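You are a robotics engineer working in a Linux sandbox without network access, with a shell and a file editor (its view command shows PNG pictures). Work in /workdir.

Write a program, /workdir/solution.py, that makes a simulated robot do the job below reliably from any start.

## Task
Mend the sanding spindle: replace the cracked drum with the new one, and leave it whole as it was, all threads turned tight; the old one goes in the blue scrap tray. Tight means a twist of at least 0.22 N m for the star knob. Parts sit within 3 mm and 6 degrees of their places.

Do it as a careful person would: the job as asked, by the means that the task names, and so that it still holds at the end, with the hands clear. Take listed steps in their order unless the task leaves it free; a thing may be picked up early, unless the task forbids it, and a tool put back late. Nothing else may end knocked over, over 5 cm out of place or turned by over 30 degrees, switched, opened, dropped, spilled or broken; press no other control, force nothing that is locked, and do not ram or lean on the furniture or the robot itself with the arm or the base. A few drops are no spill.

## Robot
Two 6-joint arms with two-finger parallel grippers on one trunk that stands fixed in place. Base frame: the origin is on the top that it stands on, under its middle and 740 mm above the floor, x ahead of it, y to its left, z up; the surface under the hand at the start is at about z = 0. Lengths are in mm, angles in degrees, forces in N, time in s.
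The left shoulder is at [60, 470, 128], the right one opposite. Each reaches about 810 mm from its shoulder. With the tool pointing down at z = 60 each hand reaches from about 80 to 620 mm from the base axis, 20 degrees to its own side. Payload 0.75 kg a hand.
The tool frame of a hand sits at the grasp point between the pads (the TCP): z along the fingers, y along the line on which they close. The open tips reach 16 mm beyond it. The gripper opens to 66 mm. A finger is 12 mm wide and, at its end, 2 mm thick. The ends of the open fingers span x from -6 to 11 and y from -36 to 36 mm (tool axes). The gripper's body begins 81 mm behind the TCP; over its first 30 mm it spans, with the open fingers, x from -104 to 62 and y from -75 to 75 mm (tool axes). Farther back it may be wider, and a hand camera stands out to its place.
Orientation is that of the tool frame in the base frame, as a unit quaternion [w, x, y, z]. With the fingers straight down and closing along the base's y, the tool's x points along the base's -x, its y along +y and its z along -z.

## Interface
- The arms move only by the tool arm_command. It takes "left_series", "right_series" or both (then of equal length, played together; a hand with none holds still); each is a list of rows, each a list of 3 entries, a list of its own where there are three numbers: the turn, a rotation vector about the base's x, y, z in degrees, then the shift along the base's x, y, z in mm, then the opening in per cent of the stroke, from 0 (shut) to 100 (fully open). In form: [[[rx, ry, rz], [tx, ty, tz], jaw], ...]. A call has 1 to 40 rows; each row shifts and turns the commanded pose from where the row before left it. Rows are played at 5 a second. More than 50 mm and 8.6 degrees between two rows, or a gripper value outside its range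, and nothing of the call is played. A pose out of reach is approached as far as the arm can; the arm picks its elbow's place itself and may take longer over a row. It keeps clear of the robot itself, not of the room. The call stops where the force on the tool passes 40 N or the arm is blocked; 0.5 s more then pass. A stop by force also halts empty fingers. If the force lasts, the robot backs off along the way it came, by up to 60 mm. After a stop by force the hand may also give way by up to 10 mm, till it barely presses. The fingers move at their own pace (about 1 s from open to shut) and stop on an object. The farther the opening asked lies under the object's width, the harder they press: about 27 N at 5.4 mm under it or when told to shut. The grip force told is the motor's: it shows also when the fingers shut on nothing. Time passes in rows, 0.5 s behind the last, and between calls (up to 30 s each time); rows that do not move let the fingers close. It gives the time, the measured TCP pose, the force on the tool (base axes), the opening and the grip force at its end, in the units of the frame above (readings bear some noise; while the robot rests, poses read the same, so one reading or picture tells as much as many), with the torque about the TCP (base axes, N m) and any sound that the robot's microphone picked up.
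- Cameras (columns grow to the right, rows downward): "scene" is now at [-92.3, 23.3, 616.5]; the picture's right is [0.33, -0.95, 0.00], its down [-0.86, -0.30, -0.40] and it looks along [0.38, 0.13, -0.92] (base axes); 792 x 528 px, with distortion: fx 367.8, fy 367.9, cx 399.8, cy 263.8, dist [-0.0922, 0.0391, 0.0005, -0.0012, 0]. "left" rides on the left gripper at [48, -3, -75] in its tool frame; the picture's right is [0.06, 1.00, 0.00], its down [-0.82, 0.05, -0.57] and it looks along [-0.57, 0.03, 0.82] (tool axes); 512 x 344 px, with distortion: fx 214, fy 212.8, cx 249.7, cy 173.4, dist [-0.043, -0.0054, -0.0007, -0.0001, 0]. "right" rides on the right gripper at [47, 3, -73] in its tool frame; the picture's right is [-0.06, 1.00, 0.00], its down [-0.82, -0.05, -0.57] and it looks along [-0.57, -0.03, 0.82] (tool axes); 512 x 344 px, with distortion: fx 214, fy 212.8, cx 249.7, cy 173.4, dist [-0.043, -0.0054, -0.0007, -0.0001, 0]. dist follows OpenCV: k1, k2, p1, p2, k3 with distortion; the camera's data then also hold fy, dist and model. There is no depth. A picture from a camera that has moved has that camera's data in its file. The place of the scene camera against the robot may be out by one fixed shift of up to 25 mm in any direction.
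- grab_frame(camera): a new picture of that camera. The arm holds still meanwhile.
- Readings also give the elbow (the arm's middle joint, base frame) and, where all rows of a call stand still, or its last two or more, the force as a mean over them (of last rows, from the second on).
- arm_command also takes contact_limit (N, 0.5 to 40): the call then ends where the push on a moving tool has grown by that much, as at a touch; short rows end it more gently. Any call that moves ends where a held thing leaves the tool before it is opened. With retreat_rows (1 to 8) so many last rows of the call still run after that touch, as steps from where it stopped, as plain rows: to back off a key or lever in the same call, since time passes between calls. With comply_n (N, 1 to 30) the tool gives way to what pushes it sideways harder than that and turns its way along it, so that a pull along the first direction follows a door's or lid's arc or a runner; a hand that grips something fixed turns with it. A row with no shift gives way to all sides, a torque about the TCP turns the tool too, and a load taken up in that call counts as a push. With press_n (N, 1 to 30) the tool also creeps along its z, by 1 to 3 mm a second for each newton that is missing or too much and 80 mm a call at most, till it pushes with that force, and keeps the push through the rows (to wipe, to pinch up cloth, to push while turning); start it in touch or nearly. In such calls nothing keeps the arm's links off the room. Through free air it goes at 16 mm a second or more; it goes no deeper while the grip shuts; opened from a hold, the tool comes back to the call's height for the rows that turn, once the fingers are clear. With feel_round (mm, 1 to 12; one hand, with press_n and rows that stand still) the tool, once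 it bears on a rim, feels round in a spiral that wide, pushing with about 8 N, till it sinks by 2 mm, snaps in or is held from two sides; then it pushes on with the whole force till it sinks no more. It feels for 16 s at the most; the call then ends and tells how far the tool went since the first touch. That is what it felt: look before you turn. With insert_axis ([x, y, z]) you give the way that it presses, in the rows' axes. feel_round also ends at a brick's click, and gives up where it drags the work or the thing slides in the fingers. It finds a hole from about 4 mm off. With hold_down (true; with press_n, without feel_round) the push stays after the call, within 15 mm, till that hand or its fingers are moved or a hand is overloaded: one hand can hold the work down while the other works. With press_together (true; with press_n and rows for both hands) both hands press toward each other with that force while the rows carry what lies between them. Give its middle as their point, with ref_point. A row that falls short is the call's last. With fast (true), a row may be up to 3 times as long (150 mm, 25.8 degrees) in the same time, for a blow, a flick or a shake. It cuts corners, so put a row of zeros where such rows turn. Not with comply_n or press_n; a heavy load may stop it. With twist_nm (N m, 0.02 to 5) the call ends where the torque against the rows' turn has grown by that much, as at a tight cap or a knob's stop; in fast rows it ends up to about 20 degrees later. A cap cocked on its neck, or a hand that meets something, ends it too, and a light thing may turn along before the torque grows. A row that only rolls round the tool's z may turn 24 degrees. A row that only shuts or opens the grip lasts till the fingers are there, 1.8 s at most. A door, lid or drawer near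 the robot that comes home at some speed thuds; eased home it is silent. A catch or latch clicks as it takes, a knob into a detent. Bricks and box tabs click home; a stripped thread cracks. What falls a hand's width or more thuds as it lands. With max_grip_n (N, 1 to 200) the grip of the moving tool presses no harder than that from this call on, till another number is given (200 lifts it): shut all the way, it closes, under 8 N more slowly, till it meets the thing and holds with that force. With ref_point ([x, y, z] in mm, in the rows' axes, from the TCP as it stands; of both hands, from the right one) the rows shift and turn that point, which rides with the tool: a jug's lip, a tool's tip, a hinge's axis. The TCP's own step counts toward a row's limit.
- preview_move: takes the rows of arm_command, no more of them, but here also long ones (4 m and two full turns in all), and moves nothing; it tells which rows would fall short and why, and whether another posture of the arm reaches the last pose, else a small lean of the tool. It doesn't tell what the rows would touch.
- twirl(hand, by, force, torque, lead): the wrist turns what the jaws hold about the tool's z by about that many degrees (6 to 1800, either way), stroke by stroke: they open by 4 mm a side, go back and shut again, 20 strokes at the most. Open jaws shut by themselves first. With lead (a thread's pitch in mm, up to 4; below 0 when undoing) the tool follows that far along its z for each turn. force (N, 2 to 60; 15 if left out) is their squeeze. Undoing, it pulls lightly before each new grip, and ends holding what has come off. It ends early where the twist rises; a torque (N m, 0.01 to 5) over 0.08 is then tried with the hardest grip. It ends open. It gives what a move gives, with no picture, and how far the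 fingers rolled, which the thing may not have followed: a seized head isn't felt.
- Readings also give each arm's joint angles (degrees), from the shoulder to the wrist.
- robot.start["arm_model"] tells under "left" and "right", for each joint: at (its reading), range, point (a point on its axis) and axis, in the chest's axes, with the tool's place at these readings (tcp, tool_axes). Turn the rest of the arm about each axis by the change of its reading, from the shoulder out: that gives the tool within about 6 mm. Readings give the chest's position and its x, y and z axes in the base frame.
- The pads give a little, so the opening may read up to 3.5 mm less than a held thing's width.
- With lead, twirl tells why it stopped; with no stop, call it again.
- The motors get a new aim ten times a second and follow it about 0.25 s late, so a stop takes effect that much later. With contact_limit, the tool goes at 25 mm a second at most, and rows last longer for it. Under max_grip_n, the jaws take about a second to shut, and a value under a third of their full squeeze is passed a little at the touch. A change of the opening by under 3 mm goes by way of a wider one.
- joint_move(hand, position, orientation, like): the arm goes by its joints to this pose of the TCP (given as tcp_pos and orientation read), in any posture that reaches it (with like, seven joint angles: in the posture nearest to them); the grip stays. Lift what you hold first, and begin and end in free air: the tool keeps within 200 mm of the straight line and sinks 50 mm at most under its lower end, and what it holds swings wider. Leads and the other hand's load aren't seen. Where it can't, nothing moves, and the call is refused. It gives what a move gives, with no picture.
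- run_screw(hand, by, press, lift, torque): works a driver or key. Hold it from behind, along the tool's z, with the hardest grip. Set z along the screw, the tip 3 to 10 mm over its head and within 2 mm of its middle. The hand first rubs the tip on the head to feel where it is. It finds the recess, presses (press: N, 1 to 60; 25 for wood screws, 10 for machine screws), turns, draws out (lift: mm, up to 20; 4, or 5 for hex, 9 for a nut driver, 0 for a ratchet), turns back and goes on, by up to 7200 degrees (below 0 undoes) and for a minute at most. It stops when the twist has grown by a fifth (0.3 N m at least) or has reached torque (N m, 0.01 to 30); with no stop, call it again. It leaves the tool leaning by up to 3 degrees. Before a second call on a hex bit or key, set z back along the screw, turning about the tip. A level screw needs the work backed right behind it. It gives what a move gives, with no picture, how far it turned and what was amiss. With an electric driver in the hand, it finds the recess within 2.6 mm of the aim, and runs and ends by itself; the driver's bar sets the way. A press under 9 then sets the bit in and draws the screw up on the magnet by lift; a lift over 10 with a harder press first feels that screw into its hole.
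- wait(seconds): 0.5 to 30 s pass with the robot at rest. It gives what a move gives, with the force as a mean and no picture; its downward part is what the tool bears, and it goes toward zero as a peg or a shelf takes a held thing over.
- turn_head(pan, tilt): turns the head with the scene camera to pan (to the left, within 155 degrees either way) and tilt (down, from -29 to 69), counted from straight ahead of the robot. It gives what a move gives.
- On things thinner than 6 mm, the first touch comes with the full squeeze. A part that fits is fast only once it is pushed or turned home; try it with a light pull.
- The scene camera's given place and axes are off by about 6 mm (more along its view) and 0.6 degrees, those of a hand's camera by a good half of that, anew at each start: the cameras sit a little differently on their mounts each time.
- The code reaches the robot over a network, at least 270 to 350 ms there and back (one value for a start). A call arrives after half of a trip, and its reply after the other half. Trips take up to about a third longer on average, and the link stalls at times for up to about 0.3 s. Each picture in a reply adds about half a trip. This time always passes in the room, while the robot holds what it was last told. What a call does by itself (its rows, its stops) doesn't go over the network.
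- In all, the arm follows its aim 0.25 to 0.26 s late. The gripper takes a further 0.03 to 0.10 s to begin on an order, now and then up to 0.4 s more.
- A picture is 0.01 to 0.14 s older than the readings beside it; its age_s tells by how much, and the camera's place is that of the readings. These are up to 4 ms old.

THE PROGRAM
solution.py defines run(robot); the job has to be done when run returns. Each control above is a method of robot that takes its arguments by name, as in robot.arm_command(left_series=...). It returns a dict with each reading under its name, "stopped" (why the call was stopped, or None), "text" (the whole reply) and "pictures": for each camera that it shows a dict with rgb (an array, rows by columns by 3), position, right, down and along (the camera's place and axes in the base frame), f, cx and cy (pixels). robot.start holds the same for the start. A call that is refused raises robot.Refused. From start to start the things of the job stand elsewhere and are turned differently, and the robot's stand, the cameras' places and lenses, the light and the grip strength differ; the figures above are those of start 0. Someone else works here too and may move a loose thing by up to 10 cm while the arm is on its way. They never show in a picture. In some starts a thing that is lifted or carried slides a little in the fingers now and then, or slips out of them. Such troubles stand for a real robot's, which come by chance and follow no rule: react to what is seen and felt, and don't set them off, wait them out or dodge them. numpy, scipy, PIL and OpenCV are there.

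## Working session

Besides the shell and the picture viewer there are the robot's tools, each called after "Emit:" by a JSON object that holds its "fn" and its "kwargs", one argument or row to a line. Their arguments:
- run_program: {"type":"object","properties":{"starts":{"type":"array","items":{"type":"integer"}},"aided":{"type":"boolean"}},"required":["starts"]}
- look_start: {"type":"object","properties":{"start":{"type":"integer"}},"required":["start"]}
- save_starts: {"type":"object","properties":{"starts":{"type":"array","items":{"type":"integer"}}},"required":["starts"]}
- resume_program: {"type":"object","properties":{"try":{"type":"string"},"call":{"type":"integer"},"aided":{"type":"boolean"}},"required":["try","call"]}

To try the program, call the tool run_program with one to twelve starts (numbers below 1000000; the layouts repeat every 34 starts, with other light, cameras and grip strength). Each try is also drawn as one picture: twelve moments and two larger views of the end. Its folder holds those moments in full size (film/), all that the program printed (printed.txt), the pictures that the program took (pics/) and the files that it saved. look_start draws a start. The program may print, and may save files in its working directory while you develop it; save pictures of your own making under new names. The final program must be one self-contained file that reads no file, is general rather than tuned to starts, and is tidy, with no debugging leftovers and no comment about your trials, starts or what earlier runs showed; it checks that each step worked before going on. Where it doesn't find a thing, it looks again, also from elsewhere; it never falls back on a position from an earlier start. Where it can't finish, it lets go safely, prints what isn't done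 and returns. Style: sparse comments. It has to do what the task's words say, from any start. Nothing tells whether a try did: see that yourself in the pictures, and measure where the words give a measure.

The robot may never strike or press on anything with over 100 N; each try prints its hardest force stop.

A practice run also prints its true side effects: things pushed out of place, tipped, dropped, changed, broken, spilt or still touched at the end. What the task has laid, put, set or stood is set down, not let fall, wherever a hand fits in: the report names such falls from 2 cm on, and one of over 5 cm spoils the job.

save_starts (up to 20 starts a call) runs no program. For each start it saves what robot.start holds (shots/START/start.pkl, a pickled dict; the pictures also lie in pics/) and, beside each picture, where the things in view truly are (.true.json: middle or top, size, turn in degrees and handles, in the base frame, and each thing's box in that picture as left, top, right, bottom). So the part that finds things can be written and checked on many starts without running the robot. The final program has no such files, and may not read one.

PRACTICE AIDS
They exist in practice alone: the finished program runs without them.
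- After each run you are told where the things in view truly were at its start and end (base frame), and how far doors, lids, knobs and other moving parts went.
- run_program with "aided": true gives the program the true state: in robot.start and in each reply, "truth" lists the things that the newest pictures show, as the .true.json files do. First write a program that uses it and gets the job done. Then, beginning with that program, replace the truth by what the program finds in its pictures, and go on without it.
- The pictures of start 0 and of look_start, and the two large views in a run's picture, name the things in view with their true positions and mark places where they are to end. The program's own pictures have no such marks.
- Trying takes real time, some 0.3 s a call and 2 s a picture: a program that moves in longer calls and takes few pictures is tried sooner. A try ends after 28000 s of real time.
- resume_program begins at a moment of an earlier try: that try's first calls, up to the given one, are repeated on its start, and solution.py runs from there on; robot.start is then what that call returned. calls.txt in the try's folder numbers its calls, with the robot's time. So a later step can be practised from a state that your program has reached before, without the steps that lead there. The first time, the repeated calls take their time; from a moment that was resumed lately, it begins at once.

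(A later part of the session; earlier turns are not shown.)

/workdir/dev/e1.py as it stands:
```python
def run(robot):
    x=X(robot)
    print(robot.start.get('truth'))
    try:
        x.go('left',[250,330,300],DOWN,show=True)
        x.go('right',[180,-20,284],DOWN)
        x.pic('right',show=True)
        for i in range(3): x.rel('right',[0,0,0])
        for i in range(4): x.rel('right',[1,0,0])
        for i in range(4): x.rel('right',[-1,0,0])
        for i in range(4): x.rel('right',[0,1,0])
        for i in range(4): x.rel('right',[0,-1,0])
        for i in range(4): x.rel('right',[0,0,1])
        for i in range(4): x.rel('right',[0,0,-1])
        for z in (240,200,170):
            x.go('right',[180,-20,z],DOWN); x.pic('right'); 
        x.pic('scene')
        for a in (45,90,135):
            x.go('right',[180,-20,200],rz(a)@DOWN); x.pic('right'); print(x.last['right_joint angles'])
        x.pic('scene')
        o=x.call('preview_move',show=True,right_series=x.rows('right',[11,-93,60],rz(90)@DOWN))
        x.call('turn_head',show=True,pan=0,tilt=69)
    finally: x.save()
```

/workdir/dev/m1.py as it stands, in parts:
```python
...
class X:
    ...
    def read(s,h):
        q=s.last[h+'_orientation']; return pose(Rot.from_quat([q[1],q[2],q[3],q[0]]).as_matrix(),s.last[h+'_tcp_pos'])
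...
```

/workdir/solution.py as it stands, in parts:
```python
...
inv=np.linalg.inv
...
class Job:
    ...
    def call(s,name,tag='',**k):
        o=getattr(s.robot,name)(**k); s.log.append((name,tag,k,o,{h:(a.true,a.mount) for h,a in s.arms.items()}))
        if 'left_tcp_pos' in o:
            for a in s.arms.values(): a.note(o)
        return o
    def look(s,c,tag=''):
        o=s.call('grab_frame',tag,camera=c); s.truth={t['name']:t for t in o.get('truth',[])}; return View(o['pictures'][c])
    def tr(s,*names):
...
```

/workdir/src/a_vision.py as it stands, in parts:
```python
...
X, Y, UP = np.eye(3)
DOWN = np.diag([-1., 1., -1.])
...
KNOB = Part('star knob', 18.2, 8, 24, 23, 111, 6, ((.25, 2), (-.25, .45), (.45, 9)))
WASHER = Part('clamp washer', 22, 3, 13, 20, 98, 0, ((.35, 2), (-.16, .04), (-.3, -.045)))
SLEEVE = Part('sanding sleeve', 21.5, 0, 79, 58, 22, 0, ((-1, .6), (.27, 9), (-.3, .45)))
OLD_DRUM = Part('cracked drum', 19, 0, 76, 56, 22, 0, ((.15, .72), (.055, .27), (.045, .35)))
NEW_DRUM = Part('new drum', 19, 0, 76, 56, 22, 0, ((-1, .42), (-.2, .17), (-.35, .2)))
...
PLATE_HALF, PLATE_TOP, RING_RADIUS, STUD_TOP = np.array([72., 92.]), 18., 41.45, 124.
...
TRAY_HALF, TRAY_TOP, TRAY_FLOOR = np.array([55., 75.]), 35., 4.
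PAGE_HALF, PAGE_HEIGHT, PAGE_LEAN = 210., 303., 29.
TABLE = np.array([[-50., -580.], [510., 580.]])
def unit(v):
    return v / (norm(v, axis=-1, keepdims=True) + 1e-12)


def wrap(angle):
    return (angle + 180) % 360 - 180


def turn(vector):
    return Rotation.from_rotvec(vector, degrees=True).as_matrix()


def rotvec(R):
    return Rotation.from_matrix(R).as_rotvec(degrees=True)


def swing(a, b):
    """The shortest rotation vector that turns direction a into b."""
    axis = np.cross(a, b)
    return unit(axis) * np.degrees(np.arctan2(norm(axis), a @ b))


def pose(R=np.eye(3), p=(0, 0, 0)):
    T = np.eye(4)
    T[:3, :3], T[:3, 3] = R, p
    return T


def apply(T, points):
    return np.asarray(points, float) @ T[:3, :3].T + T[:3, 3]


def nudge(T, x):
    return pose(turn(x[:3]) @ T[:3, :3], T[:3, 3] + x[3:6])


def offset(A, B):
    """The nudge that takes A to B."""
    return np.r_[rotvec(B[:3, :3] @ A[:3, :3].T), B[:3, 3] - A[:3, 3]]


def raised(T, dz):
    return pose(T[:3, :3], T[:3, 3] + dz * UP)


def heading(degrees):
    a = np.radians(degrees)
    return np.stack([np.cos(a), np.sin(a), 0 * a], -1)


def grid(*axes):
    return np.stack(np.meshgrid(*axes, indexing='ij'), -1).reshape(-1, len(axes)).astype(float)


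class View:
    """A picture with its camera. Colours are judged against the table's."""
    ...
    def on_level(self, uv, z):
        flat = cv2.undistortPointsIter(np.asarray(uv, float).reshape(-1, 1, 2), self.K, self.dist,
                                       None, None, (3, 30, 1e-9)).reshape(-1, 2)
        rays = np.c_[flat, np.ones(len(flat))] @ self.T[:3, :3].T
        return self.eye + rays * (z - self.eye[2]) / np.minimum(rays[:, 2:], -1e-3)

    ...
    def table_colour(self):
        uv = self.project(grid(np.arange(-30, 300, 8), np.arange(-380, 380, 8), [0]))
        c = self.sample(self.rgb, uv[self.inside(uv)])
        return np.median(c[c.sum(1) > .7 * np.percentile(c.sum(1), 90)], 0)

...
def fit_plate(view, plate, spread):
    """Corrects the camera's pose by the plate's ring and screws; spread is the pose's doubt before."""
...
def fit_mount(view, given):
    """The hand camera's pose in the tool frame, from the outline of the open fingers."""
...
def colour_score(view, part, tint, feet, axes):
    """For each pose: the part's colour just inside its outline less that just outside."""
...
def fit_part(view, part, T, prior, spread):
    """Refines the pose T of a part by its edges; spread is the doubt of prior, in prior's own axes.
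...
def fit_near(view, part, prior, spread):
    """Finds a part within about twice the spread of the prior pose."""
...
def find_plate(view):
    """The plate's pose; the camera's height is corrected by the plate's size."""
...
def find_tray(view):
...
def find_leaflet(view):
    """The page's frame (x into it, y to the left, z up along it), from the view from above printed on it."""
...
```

```bash
cd /workdir && cat > src/b_arm.py <<'E'


OPEN = 100.
CRUISE = 200.
REACH, WRIST = 592., 200.


class Unfinished(Exception):
    """The job cannot go on."""


class Setback(Exception):
    """A step failed and may be tried again."""


def tool_at(point, yaw, lean=0.):
    """The tool pointing down, turned about the vertical and leaning about its closing axis."""
    return pose(turn(yaw * UP) @ DOWN @ turn(lean * Y), point)


def gripper_points():
    fingers = [[4 + x * (8 + .2 * d), y * (36 + .45 * d), 16 - d]
               for d in (0, 12, 25, 45, 70) for x in (-1, 1) for y in (-1, 1)]
    body = grid(np.linspace(-104, 62, 8), np.linspace(-75, 75, 7), [-81, -111])
    return np.r_[fingers, body, grid([40, 68], [-20, 0, 20], [-64, -90])]


GRIPPER = gripper_points()


class Arm:
    """One arm. Poses are in the frame fixed by the plate; error leads there from the readings."""

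    def __init__(self, job, name):
        start = job.robot.start
        self.job, self.name = job, name
        self.side = 1 if name == 'left' else -1
        self.shoulder = np.add(start['chest position'], start['arm_model'][name]['point'][1])
        self.rest = tool_at([200, 330 * self.side, 290], 0)
        self.note(start)
        self.aim, self.error, self.jaw = self.read.copy(), np.zeros(6), OPEN
        self.given_mount = inv(self.read) @ View(start['pictures'][name]).given
        self.mount, self.white, self.fixed = self.given_mount, None, False
        self.part = self.held = None

    def note(self, reply):
        w, x, y, z = reply[self.name + '_orientation']
        self.read = pose(Rotation.from_quat([x, y, z, w]).as_matrix(), reply[self.name + '_tcp_pos'])
        self.width = reply[self.name + '_grip_width']
        self.force = np.array(reply[self.name + '_contact_force'])
        self.moment = np.array(reply[self.name + '_moment'])

    @property
    def tool(self):
        return nudge(self.read, self.error)

    @property
    def load(self):
        return self.tool @ self.held

    def azimuth(self, point):
        dx, dy = (point - self.shoulder)[:2]
        return np.degrees(np.arctan2(dy, dx))

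    def split(self, T):
        """Position, tilt and yaw, with the yaw unwrapped the way the wrist rolls."""
        tilt, azimuth = swing(-UP, T[:3, 2]), self.azimuth(T[:3, 3])
        yaw = rotvec(turn(tilt).T @ T[:3, :3] @ DOWN)[2]
        return np.r_[T[:3, 3], tilt[:2], azimuth + wrap(yaw - azimuth)]

    def reaches(self, T):
        wrist = apply(T, -WRIST * UP) - self.shoulder
        roll = wrap(self.split(T)[5] - self.azimuth(wrist + self.shoulder))
        return norm(wrist) < REACH and norm(wrist[:2]) > 120 and abs(roll) < 162

    def rows(self, goals, step):
        rows, here = [], self.aim
        for goal in goals:
            goal = pose(turn(self.error[:3]).T @ goal[:3, :3], goal[:3, 3] - self.error[3:])
            a, b = self.split(here), self.split(goal)
            count = int(max(1, np.ceil(1.3 * max(norm((b - a)[:3]) / step, norm((b - a)[3:]) / 8.2))))
            t = np.arange(1, count + 1) / count
            for x in a + np.outer(t - .25 * np.sin(2 * np.pi * t) / (2 * np.pi), b - a):
                there = pose(turn([*x[3:5], 0]) @ turn(x[5] * UP) @ DOWN, x[:3])
                rows.append(offset(here, there))
                here = there
        return rows

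    def series(self, rows):
        return {self.name + '_series': [[row[:3].tolist(), row[3:].tolist(), self.jaw] for row in rows]}

    def play(self, rows, **options):
        """Plays the rows and tells whether they were stopped."""
        stopped = None
        for first in range(0, len(rows), 40):
            stopped = self.job.call('arm_command', **self.series(rows[first:first + 40]), **options)['stopped']
            for row in rows[first:first + 40]:
                self.aim = nudge(self.aim, row)
            if stopped or 'press_n' in options:
                self.aim = self.read.copy()
            if self.part and stopped:
                self.job.call('wait', seconds=.8)
            if self.part and self.width < 2 * self.part.radius - 12:
                part, self.part = self.part, None
                self.job.places[part] = None
                raise Setback(f'the {part.name} slipped out of the fingers')
            if stopped:
                break
        return bool(stopped)

    def can_pass(self, *goals):
        rows = self.rows(goals, 100)
        return len(rows) <= 40 and self.name + ' hand would fall short' not in \
            self.job.call('preview_move', **self.series(rows))

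    def move(self, *goals, step=35, settle=False, **options):
        """settle adds a dying spiral, which shakes the joints' friction out."""
        rows = self.rows(goals, step)
        if settle:
            phase, size = np.arange(16) * np.pi / 2, np.linspace(5.5, .3, 16)[:, None]
            spiral = size * np.c_[np.cos(phase), np.sin(phase), 1.2 * np.cos(phase + 1)]
            rows += list(np.c_[np.zeros((17, 3)), np.diff(spiral, axis=0, prepend=0, append=0)])
        stopped = self.play(rows, **options)
        if settle:
            self.aim = self.read.copy()
        return stopped

    def shift(self, by, step=8, **options):
        count = int(max(1, np.ceil(norm(by) / step)))
        return self.play([np.r_[0, 0, 0, by / count]] * count, **options)

    def roll(self, angle, rise=0., rate=23, **options):
        """Rolls the wrist, anticlockwise from above."""
        count = int(np.ceil(abs(angle) / rate))
        return self.play([np.r_[-self.aim[:3, 2] * angle, 0, 0, rise] / count] * count, **options)

    def grip(self, jaw):
        self.jaw = float(jaw)
        self.play([np.zeros(6)])

    def reach_height(self, z, within=.8):
        """Goes up or down until the reading, which trails the command, is at z."""
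        way = np.sign(z - self.tool[2, 3])
        for _ in range(4):
            left = z - self.tool[2, 3]
            if left * way < within:
                return True
            if self.shift(left * UP, 10):
                break
        return False

    def route(self, goal):
        """Up to the cruising height, across, and down. Near the trunk the hand keeps its attitude."""
        start = self.tool
        ends = [raised(T, max(0, CRUISE - T[2, 3])) for T in (start, goal)]
        change = self.split(start) - self.split(goal)
        if norm(change[:2]) < 25 and norm(change[3:5]) < 8 and abs(change[5]) < 20:
            return [goal]
        hubs = [pose(T[:3, :3], [170, 190 * self.side, CRUISE]) for T in ends if norm(T[:2, 3]) < 160]
        return [ends[0], *hubs, ends[1], goal]

    def travel(self, goal, settle=False):
        if self.move(*self.route(goal), settle=settle) or norm(offset(self.tool, goal)[3:]) > 22:
            self.aim = self.read.copy()
            raise Setback(f'the {self.name} arm was held up on its way')

    def look(self):
        view = View(self.job.call('grab_frame', camera=self.name)['pictures'][self.name])
        self.read = view.given @ inv(self.given_mount)
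        view.T, view.white = self.tool @ self.mount, self.white
        return view

    def calibrate(self):
        """Finds how the camera sits on the hand, and the table's colour in it."""
        best = 0
        for yaw in (0, 35, 70):
            self.move(tool_at(self.rest[:3, 3], -yaw * self.side))
            view = self.look()
            mount, quality = fit_mount(view, self.given_mount)
            if quality > best:
                best, self.mount, self.white = quality, mount, view.table_colour()
            if best > .85:
                break

    def fix(self):
        """Looks, and corrects the error of the readings by the plate if that is in view."""
        view = self.look()
        view.on_plate = fit_plate(view, self.job.plate, (.5, 3) if self.fixed else (4, 25))
        if view.on_plate:
            self.error, self.fixed = offset(self.read, view.T @ inv(self.mount)), True
        return view
E
cat > src/c_job.py <<'E'


PITCH, STROKE = 1.5, 300.


class Job:
    def __init__(self, robot):
        self.robot = robot
        self.left, self.right = Arm(self, 'left'), Arm(self, 'right')
        self.plate = self.tray = self.page = self.scene_error = None
        self.stack = [OLD_DRUM, SLEEVE, WASHER, KNOB]
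        self.places = {NEW_DRUM: None}

    def call(self, name, **arguments):
        reply = getattr(self.robot, name)(**arguments)
        if 'left_tcp_pos' in reply:
            self.left.note(reply)
            self.right.note(reply)
        return reply

    def on_axis(self, z):
        return self.plate[:3, 3] + z * UP

    # Looking

    def scene(self, pan=0, tilt=69):
        self.call('turn_head', pan=pan, tilt=tilt)
        view = View(self.call('grab_frame', camera='scene')['pictures']['scene'])
        view.white = view.table_colour()
        if self.plate is not None:
            fit_plate(view, self.plate, (.5, 15))
        return view

    def survey(self):
        for pan, tilt in ((0, 69), (-20, 62), (20, 62), (0, 50)):
            view = self.scene(pan, tilt)
            if self.plate is None:
                self.plate = find_plate(view)
            if self.plate is None:
                continue
            self.tray = find_tray(view) if self.tray is None else self.tray
            self.page = find_leaflet(view) if self.page is None else self.page
            if self.places[NEW_DRUM] is None:
                self.places[NEW_DRUM] = self.locate(view, NEW_DRUM)
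            if all(T is not None for T in (self.tray, self.page, self.places[NEW_DRUM])):
                break
        if self.plate is None:
            raise Unfinished('the spindle was not found')

    def ground(self, points):
        """The height of what things would stand on at these points."""
        level = np.zeros(len(points))
        for T, half, top in ((self.plate, PLATE_HALF, PLATE_TOP), (self.tray, TRAY_HALF, TRAY_FLOOR)):
            if T is not None:
                level[(abs(apply(inv(T), points)[:, :2]) < half).all(1)] = top
        return level

    def hidden(self, eye, points):
        """Whether the points lie behind the leaflet, whose print looks like the parts."""
        if self.page is None:
            return np.zeros(len(points), bool)
        eye, points = apply(inv(self.page), eye), apply(inv(self.page), points)
        hit = eye + (points - eye) * (eye[0] / (eye[0] - points[:, :1] + 1e-9))
        return (points[:, 0] * eye[0] < 0) & (abs(hit[:, 1]) < PAGE_HALF + 5) & (hit[:, 2] < PAGE_HEIGHT)

    def locate(self, view, part, near=None, within=130):
        """The pose of a part that stands or lies loose in this view, or None."""
        tint = view.tint(part.tint)
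        pixels = np.argwhere(tint[::3, ::3] > .5)[:, ::-1] * 3
        best, found = .55, None
        ways = [(UP, part.height / 2)] + [(axis, part.radius) for axis in heading(np.arange(0, 180, 15.))]
        for axis, rise in ways[:None if part.height > 30 else 1] if len(pixels) else ():
            for level in (0, TRAY_FLOOR, PLATE_TOP):
                middles = view.on_level(pixels, level + rise)
                flat = middles[:, :2]
                ok = (flat > TABLE[0]).all(1) & (flat < TABLE[1]).all(1) & (self.ground(middles) == level)
                ok &= ~self.hidden(view.eye, middles) & (norm(flat - self.plate[:2, 3], axis=1) > 32)
                for centre, radius in (((0, 0), 62), (self.left.shoulder[:2], 120), (self.right.shoulder[:2], 120)):
                    ok &= norm(flat - centre, axis=1) > radius
                if near is not None:
                    ok &= norm(flat - near[:2], axis=1) < within
                if ok.any():
                    feet = middles[ok] - axis * part.height / 2
                    score = colour_score(view, part, tint, feet, axis)
                    if score.max() > best:
                        best, found = score.max(), pose(turn(swing(UP, axis)), feet[score.argmax()])
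        if found is None:
            return None
        upright = found[2, 2] > .9
        if not upright:
            found[:3, :3] = np.c_[UP, np.cross(found[:3, 2], UP), found[:3, 2]]
        found, quality = fit_part(view, part, found, found, [.3, .3, .1, 5, 5, 2] if upright else [8, .3, .1, 2, 5, 5])
        self.note('locate', part.name, found[:3, 3], found[:3, 2], best, quality)  #DEV
        return found if quality > .45 else None

    def middle(self, part):
        return apply(self.places[part], part.height / 2 * UP)

    def update(self, view):
        """Notes where the loose parts in this view are now, and tells which ones were seen."""
        seen = []
        for part, place in self.places.items():
            if part is not OLD_DRUM or place is None:
                found = self.locate(view, part, None if place is None else self.middle(part))
                if found is not None:
                    self.places[part] = found
                    seen.append(part)
        return seen

    def search(self, part):
        """Looks for a part with the head, then with the hands from several places."""
        self.places[part] = None
        for arm in (self.left, self.right):
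            self.withdraw(arm)
        for pan, tilt in ((0, 69), (-35, 69), (35, 69)):
            if part in self.update(self.scene(pan, tilt)):
                return
        for arm in (self.right, self.left):
            for x, y, yaw in ((200, 200, 0), (200, 200, 90), (200, 200, 180), (260, 330, 0), (260, 330, -60), (180, 40, 0)):
                arm.travel(tool_at([x, y * arm.side, 220], -yaw * arm.side))
                if part in self.update(arm.fix()):
                    return
            self.withdraw(arm)
        raise Unfinished(f'the {part.name} was not found')

    def inspect(self, arm, view):
        """Measures how the held part sits in the fingers."""
        for spread in ([1, 2, .1, 1.5, .7, 2], [1, 9, .1, 4, .7, 7]):
            found, quality = fit_near(view, arm.part, arm.load, spread)
            self.note('inspect', arm.part.name, offset(np.eye(4), inv(arm.load) @ found), quality)  #DEV
            if quality > .5:
                arm.held = inv(arm.tool) @ found
                return True
        return False

    # Planning

    def clearance(self, points, but=None):
        """How far the points are from everything that stands on the table."""
        posts = [((0, 0), 30, 900), ((0, 0), 56, 45), (self.plate[:2, 3], 24, 137 if KNOB in self.stack else 126)]
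        for arm in (self.left, self.right):
            posts += [(arm.shoulder[:2], 115, 25), (arm.shoulder[:2], 75, 190)]
        for part, T in self.places.items():
            if T is not None and part is not but:
                ends = apply(T, np.outer([.2, .5, .8], part.height * UP))
                top = part.height if T[2, 2] > .9 else 2 * part.radius
                posts += [(end[:2], part.radius + 2, top + self.ground(ends)[1]) for end in ends]
        gaps = [np.maximum(norm(points[:, :2] - centre, axis=1) - radius, points[:, 2] - top)
                for centre, radius, top in posts[:2] + posts[2 + (but in self.stack):]]
        gaps.append(np.maximum((abs(apply(inv(self.plate), points)[:, :2]) - PLATE_HALF).max(1),
                               points[:, 2] - PLATE_TOP + 8))
        if self.tray is not None:
            wall = abs((abs(apply(inv(self.tray), points)[:, :2]) - TRAY_HALF + 2).max(1)) - 2
            gaps.append(np.maximum(wall, points[:, 2] - TRAY_TOP))
        if self.page is not None:
            q = apply(inv(self.page), points)
            gaps.append(np.max([-q[:, 0], abs(q[:, 1]) - PAGE_HALF, q[:, 2] - PAGE_HEIGHT], 0))
        return np.min(gaps, 0)

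    def choose(self, arm, part, options):
        """The cheapest of the (cost, tool pose) options that is free and in reach."""
        ranked = []
        for cost, T in options:
            if arm.reaches(T) and arm.reaches(raised(T, CRUISE - T[2, 3])):
                points = apply(T, GRIPPER)
                gap = min(self.clearance(points, part).min(), points[:, 2].min() + 25)
                if gap > 3:
                    ranked.append((cost + 3 * max(0, 25 - gap), T))
        for _, T in sorted(ranked, key=lambda option: option[0])[:40]:
            if arm.can_pass(*arm.route(T)):
                return T
        return None

    def attitudes(self, arm, point, leans):
        """Yaws and leans for the tool at a point. It is best upright, with the plate in its view."""
        to_plate = self.plate[:2, 3] - point[:2]
        liked = np.degrees(np.arctan2(to_plate[1], to_plate[0])) if norm(to_plate) > 30 else 0
        return [(3 * abs(lean) + 20 * (lean < 0) + .1 * abs(wrap(yaw - liked)), yaw, lean)
                for lean in leans for yaw in range(-180, 180, 10)]

    def free_spot(self, arm, part):
        """A place for a part on the bare table, with room for the hand all round."""
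        spots = grid(np.arange(50, 400, 12), arm.side * np.arange(60, 560, 12), [0])
        room = self.clearance(spots, part)
        reach = norm(spots[:, :2] - arm.shoulder[:2], axis=1)
        away = norm(spots - self.plate[:3, 3], axis=1)
        merit = np.minimum(room, 75) - .06 * away - np.maximum(0, 215 - reach) - np.maximum(0, reach - 470) \
            - np.maximum(0, 165 - norm(spots, axis=1)) - np.maximum(0, 165 - away)
        return spots[np.argsort(-merit)[:30:5]]

    # Handling

    def withdraw(self, arm):
        if norm(offset(arm.tool, arm.rest)[3:]) > 25:
            arm.travel(arm.rest)
        if arm.jaw != OPEN and not arm.part:
            arm.grip(OPEN)

    def centre_over(self, arm, goal, within=1.):
        """Brings the tool to rest at the goal, checked against the plate."""
        arm.travel(goal, settle=arm.fixed)
        for _ in range(4):
            view = arm.fix()
            miss = offset(arm.tool, goal)
            if norm(miss[3:5]) < within and abs(miss[5]) < 3 and norm(miss[:3]) < 1:
                break
            arm.move(goal, settle=True)
        return view

    def close_on(self, arm, part, place):
        arm.grip(0)
        if not -5 < arm.width - 2 * part.radius < 4:
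            arm.grip(OPEN)
            arm.reach_height(arm.tool[2, 3] + 40, 8)
            raise Setback(f'the fingers missed the {part.name}')
        arm.part, arm.held = part, inv(arm.tool) @ place
        across = apply(arm.held, min(part.grasp, part.height - 5) * UP)[1]
        arm.held = nudge(arm.held, np.r_[swing(arm.held[:3, 2], arm.held[:3, 2] * [1, 0, 1]), 0, -across, 0])
        self.align(arm)

    @staticmethod
    def align(arm):
        """Names the held part's axes so that its y is the closing axis."""
        z = arm.held[:3, 2]
        x = unit(np.cross(Y, z))
        arm.held[:3, :3] = np.c_[x, np.cross(z, x), z]

    def grasp_pose(self, point, T):
        """The tool with T's attitude and the middle of its pads at the point."""
        return pose(T[:3, :3], point - 3 * T[:3, 0])

    def take_off(self, arm, part):
        """Lifts the outermost part off the spindle."""
        point = self.on_axis(part.seat + part.grasp)
        if not arm.fixed:
            arm.travel(tool_at(self.on_axis(CRUISE + 10) + 90 * arm.side * Y, 0))
            arm.fix()
        T = self.choose(arm, part, [(cost, self.grasp_pose(point, tool_at(point, yaw, lean)))
                                    for cost, yaw, lean in self.attitudes(arm, point, (0, 15, 25, -15, -25, 35, -35))])
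        if T is None:
            raise Unfinished(f'the {part.name} is out of reach')
        self.centre_over(arm, raised(T, STUD_TOP + 24 - T[2, 3]), 1.5)
        arm.reach_height(T[2, 3])
        self.close_on(arm, part, pose(p=self.on_axis(part.seat)))
        self.stack.remove(part)
        self.places[part] = None
        arm.shift((STUD_TOP + 22 - part.seat + 14) * UP)

    def unscrew(self, arm):
        """Turns the knob to the end of its thread and lifts it off."""
        yaw = arm.azimuth(self.on_axis(0)) - STROKE / 2
        if not arm.fixed:
            arm.travel(tool_at(self.on_axis(CRUISE + 20), 0))
            arm.fix()
        self.centre_over(arm, tool_at(self.on_axis(KNOB.seat + KNOB.grasp + 1), yaw))
        for stroke in range(8):
            arm.grip(0)
            arm.roll(STROKE, PITCH * STROKE / 360)
            self.peek(arm)  #DEV
            if stroke == 7:
                break
            arm.grip(85)
            arm.roll(-STROKE)
        self.close_on(arm, KNOB, pose(p=self.on_axis(KNOB.seat + 9)))
        self.stack.remove(KNOB)
        self.places[KNOB] = None
        arm.shift(40 * UP, 5)

    def holding(self, arm, foot, yaw):
        """The tool's pose that has the held part upright at foot."""
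        return pose(turn(yaw * UP) @ turn(180 * UP), foot) @ inv(arm.held)

    def set_down(self, arm, spots):
        part = arm.part
        self.inspect(arm, arm.fix())
        for spot in spots:
            T = self.choose(arm, part, [(cost, self.holding(arm, spot, yaw))
                                        for cost, yaw, _ in self.attitudes(arm, spot, [0])])
            if T is not None:
                break
        else:
            raise Unfinished(f'there is no place for the {part.name}')
        arm.travel(raised(T, 30))
        self.inspect(arm, arm.fix())
        arm.move(raised(self.holding(arm, spot, arm.split(T)[5]), 12), step=8)
        if not arm.shift(-45 * UP, 3, contact_limit=5):
            raise Unfinished(f'the {part.name} found no ground')
        self.places[part] = arm.load
        self.release(arm)
        arm.shift((part.height - part.grasp + 55) * UP, 15)
        self.places[part] = self.locate(arm.look(), part, self.middle(part), 40)

    def release(self, arm):
        arm.part = None
        arm.grip(OPEN)

    def pick(self, arm, part):
        """Takes a loose part from where it stands."""
        for _ in range(6):
            if self.places[part] is None:
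                self.search(part)
            place = self.places[part]
            point = apply(place, part.grasp * UP)
            T = self.choose(arm, part, [(cost, self.grasp_pose(point, tool_at(point, yaw, lean)))
                                        for cost, yaw, lean in self.attitudes(arm, point, (0, 15, -15, 30, -30))])
            if T is None:
                raise Unfinished(f'the {part.name} is out of reach')
            for height, settle in ((CRUISE - 30, False), (place[2, 3] + part.height + 32, True)):
                arm.travel(raised(T, height - T[2, 3]), settle)
                if part not in self.update(arm.fix()):
                    self.places[part] = None
                    break
                move = apply(self.places[part], part.grasp * UP) - point
                if norm(move[:2]) > 14 or self.places[part][2, 2] < .9:
                    break
                point, T = point + move, nudge(T, np.r_[0, 0, 0, move])
            else:
                if norm(offset(arm.tool, T)[3:5]) > 1.5:
                    arm.move(raised(T, height - T[2, 3]), settle=True)
                arm.reach_height(T[2, 3])
                self.close_on(arm, part, self.places[part])
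                self.places[part] = None
                arm.shift(40 * UP)
                self.inspect(arm, arm.look())
                return
        raise Setback(f'the {part.name} could not be picked up')

    def present(self, arm, z):
        """Brings the held part to rest on the spindle's axis, its foot at z."""
        arm.travel(self.holding(arm, self.on_axis(z), 0), settle=True)
        for _ in range(5):
            self.inspect(arm, arm.fix())
            miss = arm.load[:3, 3] - self.on_axis(z)
            self.note('present', miss, swing(UP, arm.load[:3, 2]))  #DEV
            if norm(miss[:2]) < .7 and norm(arm.load[:2, 2]) < .015:
                break
            arm.move(self.holding(arm, self.on_axis(z), 0), settle=True)

    def put_on(self, arm):
        """Slides the held part down the spindle to its seat."""
        part = arm.part
        self.present(arm, STUD_TOP + 14)
        stopped = arm.shift((part.seat - 22 - arm.load[2, 3]) * UP, 4, contact_limit=5)
        self.inspect(arm, arm.fix())
        self.note('down', stopped, arm.load[:3, 3] - self.on_axis(part.seat))  #DEV
        if arm.load[2, 3] > part.seat + 3:
            arm.play([np.zeros(6)] * 3, press_n=8, feel_round=4)
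            self.inspect(arm, arm.fix())
            arm.shift((part.seat - 22 - arm.load[2, 3]) * UP, 4, contact_limit=7)
            self.inspect(arm, arm.fix())
            self.note('down', stopped, arm.load[:3, 3] - self.on_axis(part.seat))  #DEV
        self.release(arm)
        self.stack.append(part)
        del self.places[part]
        arm.reach_height(STUD_TOP + 30, 8)
        arm.fix()

    def screw_on(self, arm):
        yaw = arm.azimuth(self.on_axis(0)) + STROKE / 2
        self.present(arm, STUD_TOP + 14)
        arm.shift(-40 * UP, 3, contact_limit=4)
        self.inspect(arm, arm.fix())
        self.note('down', arm.load[:3, 3] - self.on_axis(KNOB.seat))  #DEV
        arm.roll(yaw - arm.split(arm.tool)[5])
        self.stack.append(KNOB)
        del self.places[KNOB]
        for stroke in range(10):
            arm.grip(0)
            stopped = arm.roll(-STROKE, -PITCH * STROKE / 360, 15, twist_nm=.3)
            self.peek(arm)  #DEV
            arm.part = None
            arm.grip(85)
            if stopped:
                break
            arm.roll(STROKE)
        self.release(arm)
        arm.reach_height(CRUISE, 10)

    def work(self):
        left, right = self.left, self.right
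        for arm in (left, right):
            arm.calibrate()
        self.survey()
        self.unscrew(right)
        self.set_down(right, self.free_spot(right, KNOB))
        for part in (WASHER, SLEEVE):
            self.take_off(right, part)
            self.set_down(right, self.free_spot(right, part))
        self.withdraw(right)
        self.take_off(left, OLD_DRUM)
        self.set_down(left, [apply(self.tray, TRAY_FLOOR * UP)])
        self.withdraw(left)
        for part in (NEW_DRUM, SLEEVE, WASHER):
            self.pick(right, part)
            self.put_on(right)
        self.pick(right, KNOB)
        self.screw_on(right)
        self.withdraw(right)
        self.scene()


def run(robot):
    Job(robot).work()
E
cat > src/z_dev.py <<'E'


import pickle, sys, traceback
np.set_printoptions(precision=1, suppress=True, linewidth=250, floatmode='fixed')
LOG, TRACE, TRUTH = [], [], {}
def _fmt(a):
    return f'{a:.2f}' if isinstance(a, (float, np.floating)) else str(a)
def _note(self, *a): TRACE.append('        ' + ' '.join(map(_fmt, a)))
Job.note = _note
Job.peek = lambda self, arm: arm.look()
_call = Job.call
def _logged(self, name, **k):
    o = _call(self, name, **k)
    where = '<'.join(f.name for f in traceback.extract_stack()[-2:-7:-1] if f.name not in ('play', 'run', 'work', '_run', '<module>'))[:46]
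    keep = dict(o)
    if 'pictures' in keep: keep['pictures'] = {c: {a: b for a, b in p.items() if a != 'rgb'} | dict(rgb=cv2.imencode('.png', np.ascontiguousarray(p['rgb']))[1] if KEEP else None) for c, p in o['pictures'].items()}
    LOG.append(dict(name=name, k=k, o=keep, where=where, plate=self.plate, page=self.page, tray=self.tray, arms={a.name: dict(tool=a.tool, error=a.error, mount=a.mount, given=a.given_mount, white=a.white, held=a.held, part=a.part and a.part.name) for a in (self.left, self.right)}))
    line = f'{len(LOG):3d} {where}'
    extra = [l for l in o['text'].split('\n') if not l.startswith(('left_', 'right_', 'chest', 'head', 'time_s', 'taken', 'left joints', 'right joints'))]
    if name == 'arm_command' or name == 'wait':
        for a in (self.left, self.right):
            if a.name + '_series' in k or name == 'wait' and a.part:
                t = a.split(a.tool); t[:2] -= (0, 0) if self.plate is None else self.plate[:2, 3]
                line += f' t{o["time_s"]:.0f} {a.name[0]} {t} F{a.force} M{a.moment * 10} w{a.width}'
        line += ' ' + ' '.join(f'{a}={b}' for a, b in k.items() if 'series' not in a)
    elif name == 'grab_frame':
        for t in o.get('truth', []):
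            if t['name'] in [p.name for p in (KNOB, WASHER, SLEEVE, OLD_DRUM, NEW_DRUM)]:
                s = (*t['centre'], t['tilt'], t['yaw'])
                if TRUTH.get(t['name']) != s: TRUTH[t['name']] = s; line += f' |{t["name"][:7]} ' + ','.join(f'{x:.0f}' for x in s)
    TRACE.append(line + ' ' + ' '.join(extra)[:200].replace('the force on the tool changed by as much as was asked; the commanded pose now lies on the row\'s line, as far along as the tool got', 'TOUCH'))
    return o
Job.call = _logged
_fix = Arm.fix
def _fix2(self):
    v = _fix(self); TRACE[-1] += f' fix {self.error}' if v.on_plate else ' nofix'; return v
Arm.fix = _fix2
KEEP = False
_run = run
def run(robot):
    try: _run(robot)
    except BaseException: print(traceback.format_exc()[-900:]); TRACE.append(traceback.format_exc())
    finally:
        open('trace.txt', 'w').write('\n'.join(TRACE)); pickle.dump(LOG, open('log.pkl', 'wb'))
E
cat > build.sh <<'E'
#!/bin/bash
cd /workdir
if [ "$1" = final ]; then cat src/a_vision.py src/b_arm.py src/c_job.py | grep -v '#DEV' > solution.py
else cat src/a_vision.py src/b_arm.py src/c_job.py src/z_dev.py $@ > solution.py; fi
python3 -m py_compile solution.py && wc -l solution.py
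E
chmod +x build.sh; ./build.sh
```

```text
1040 solution.py
```

```bash
cd /workdir && sed -i 's/return pose(turn(yaw \* UP) @ turn(180 \* UP), foot) @ inv(arm.held)/return pose(turn(yaw * UP), foot) @ inv(arm.held)/' src/c_job.py && ./build.sh
```

```text
1040 solution.py
```

Emit:
{"fn": "run_program", "kwargs": {
  "starts": [0,12],
  "aided": true
}}

```text
start 0: the program ran to its end; ended at 432 s after 191 calls; force stops 0; side effects: none; picture: runs/009_start0/film.png
truly, at the start (base frame, mm): new drum middle [193.0, -207.0, 38.0], turned -36.0 degrees; sanding sleeve middle [180.0, -20.0, 61.0], turned -90.0 degrees; clamp washer middle [180.0, -20.0, 105.0], turned -90.0 degrees; star knob middle [180.0, -20.0, 123.0], turned -90.0 degrees; blue scrap tray top [120.0, 250.0, 4.0], turned -90.0 degrees; leaflet middle [401.0, -4.0, 133.0], turned -94.0 degrees; scrap tray middle [120.0, 250.0, 18.0], turned -90.0 degrees
truly, at the end (base frame, mm): new drum middle [180.0, -20.0, 60.0], turned -123.0 degrees; sanding sleeve middle [357.0, -302.0, 39.0], turned 152.0 degrees; clamp washer middle [256.0, -283.0, 7.0], turned 20.0 degrees; star knob middle [90.0, -191.0, 12.0], turned -53.0 degrees; cracked drum middle [117.0, 248.0, 42.0], turned -104.0 degrees; blue scrap tray top [120.0, 251.0, 4.0], turned -90.0 degrees; scrap tray middle [120.0, 251.0, 18.0], turned -90.0 degrees; leaflet middle [401.0, -4.0, 133.0], turned -94.0 degrees
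Traceback (most recent call last):
  File "solution.py", line 1037, in run
    try: _run(robot)
         ~~~~^^^^^^^
  File "solution.py", line 996, in run
    Job(robot).work()
    ~~~~~~~~~~~~~~~^^
  File "solution.py", line 987, in work
    self.pick(right, part)
    ~~~~~~~~~^^^^^^^^^^^^^
  File "solution.py", line 919, in pick
    raise Setback(f'the {part.name} could not be picked up')
<run_path>.Setback: the sanding sleeve could not be picked up

start 12: the program ran to its end; ended at 444 s after 210 calls; force stops 0; side effects: none; picture: runs/009_start12/film.png
truly, at the start (base frame, mm): new drum middle [40.0, -108.0, 38.0], turned -50.0 degrees; sanding sleeve middle [180.0, -70.0, 61.0], turned -90.0 degrees; clamp washer middle [180.0, -70.0, 105.0], turned -90.0 degrees; star knob middle [180.0, -70.0, 123.0], turned -90.0 degrees; blue scrap tray top [120.0, 200.0, 4.0], turned -90.0 degrees; leaflet middle [368.0, -71.0, 133.0], turned -96.0 degrees; scrap tray middle [120.0, 200.0, 18.0], turned -90.0 degrees
truly, at the end (base frame, mm): new drum middle [180.0, -70.0, 60.0], turned 11.0 degrees; sanding sleeve middle [179.0, -71.0, 61.0], turned -105.0 degrees; clamp washer middle [61.0, -239.0, 7.0], turned -61.0 degrees; star knob middle [159.0, -235.0, 12.0], turned -7.0 degrees; cracked drum middle [115.0, 193.0, 42.0], turned -132.0 degrees; blue scrap tray top [120.0, 200.0, 4.0], turned -90.0 degrees; scrap tray middle [120.0, 200.0, 18.0], turned -90.0 degrees; leaflet middle [368.0, -71.0, 133.0], turned -96.0 degrees
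Traceback (most recent call last):
  File "solution.py", line 1037, in run
    try: _run(robot)
         ~~~~^^^^^^^
  File "solution.py", line 996, in run
    Job(robot).work()
    ~~~~~~~~~~~~~~~^^
  File "solution.py", line 987, in work
    self.pick(right, part)
    ~~~~~~~~~^^^^^^^^^^^^^
  File "solution.py", line 900, in pick
    raise Unfinished(f'the {part.name} is out of reach')
<run_path>.Unfinished: the clamp washer is out of reach
```

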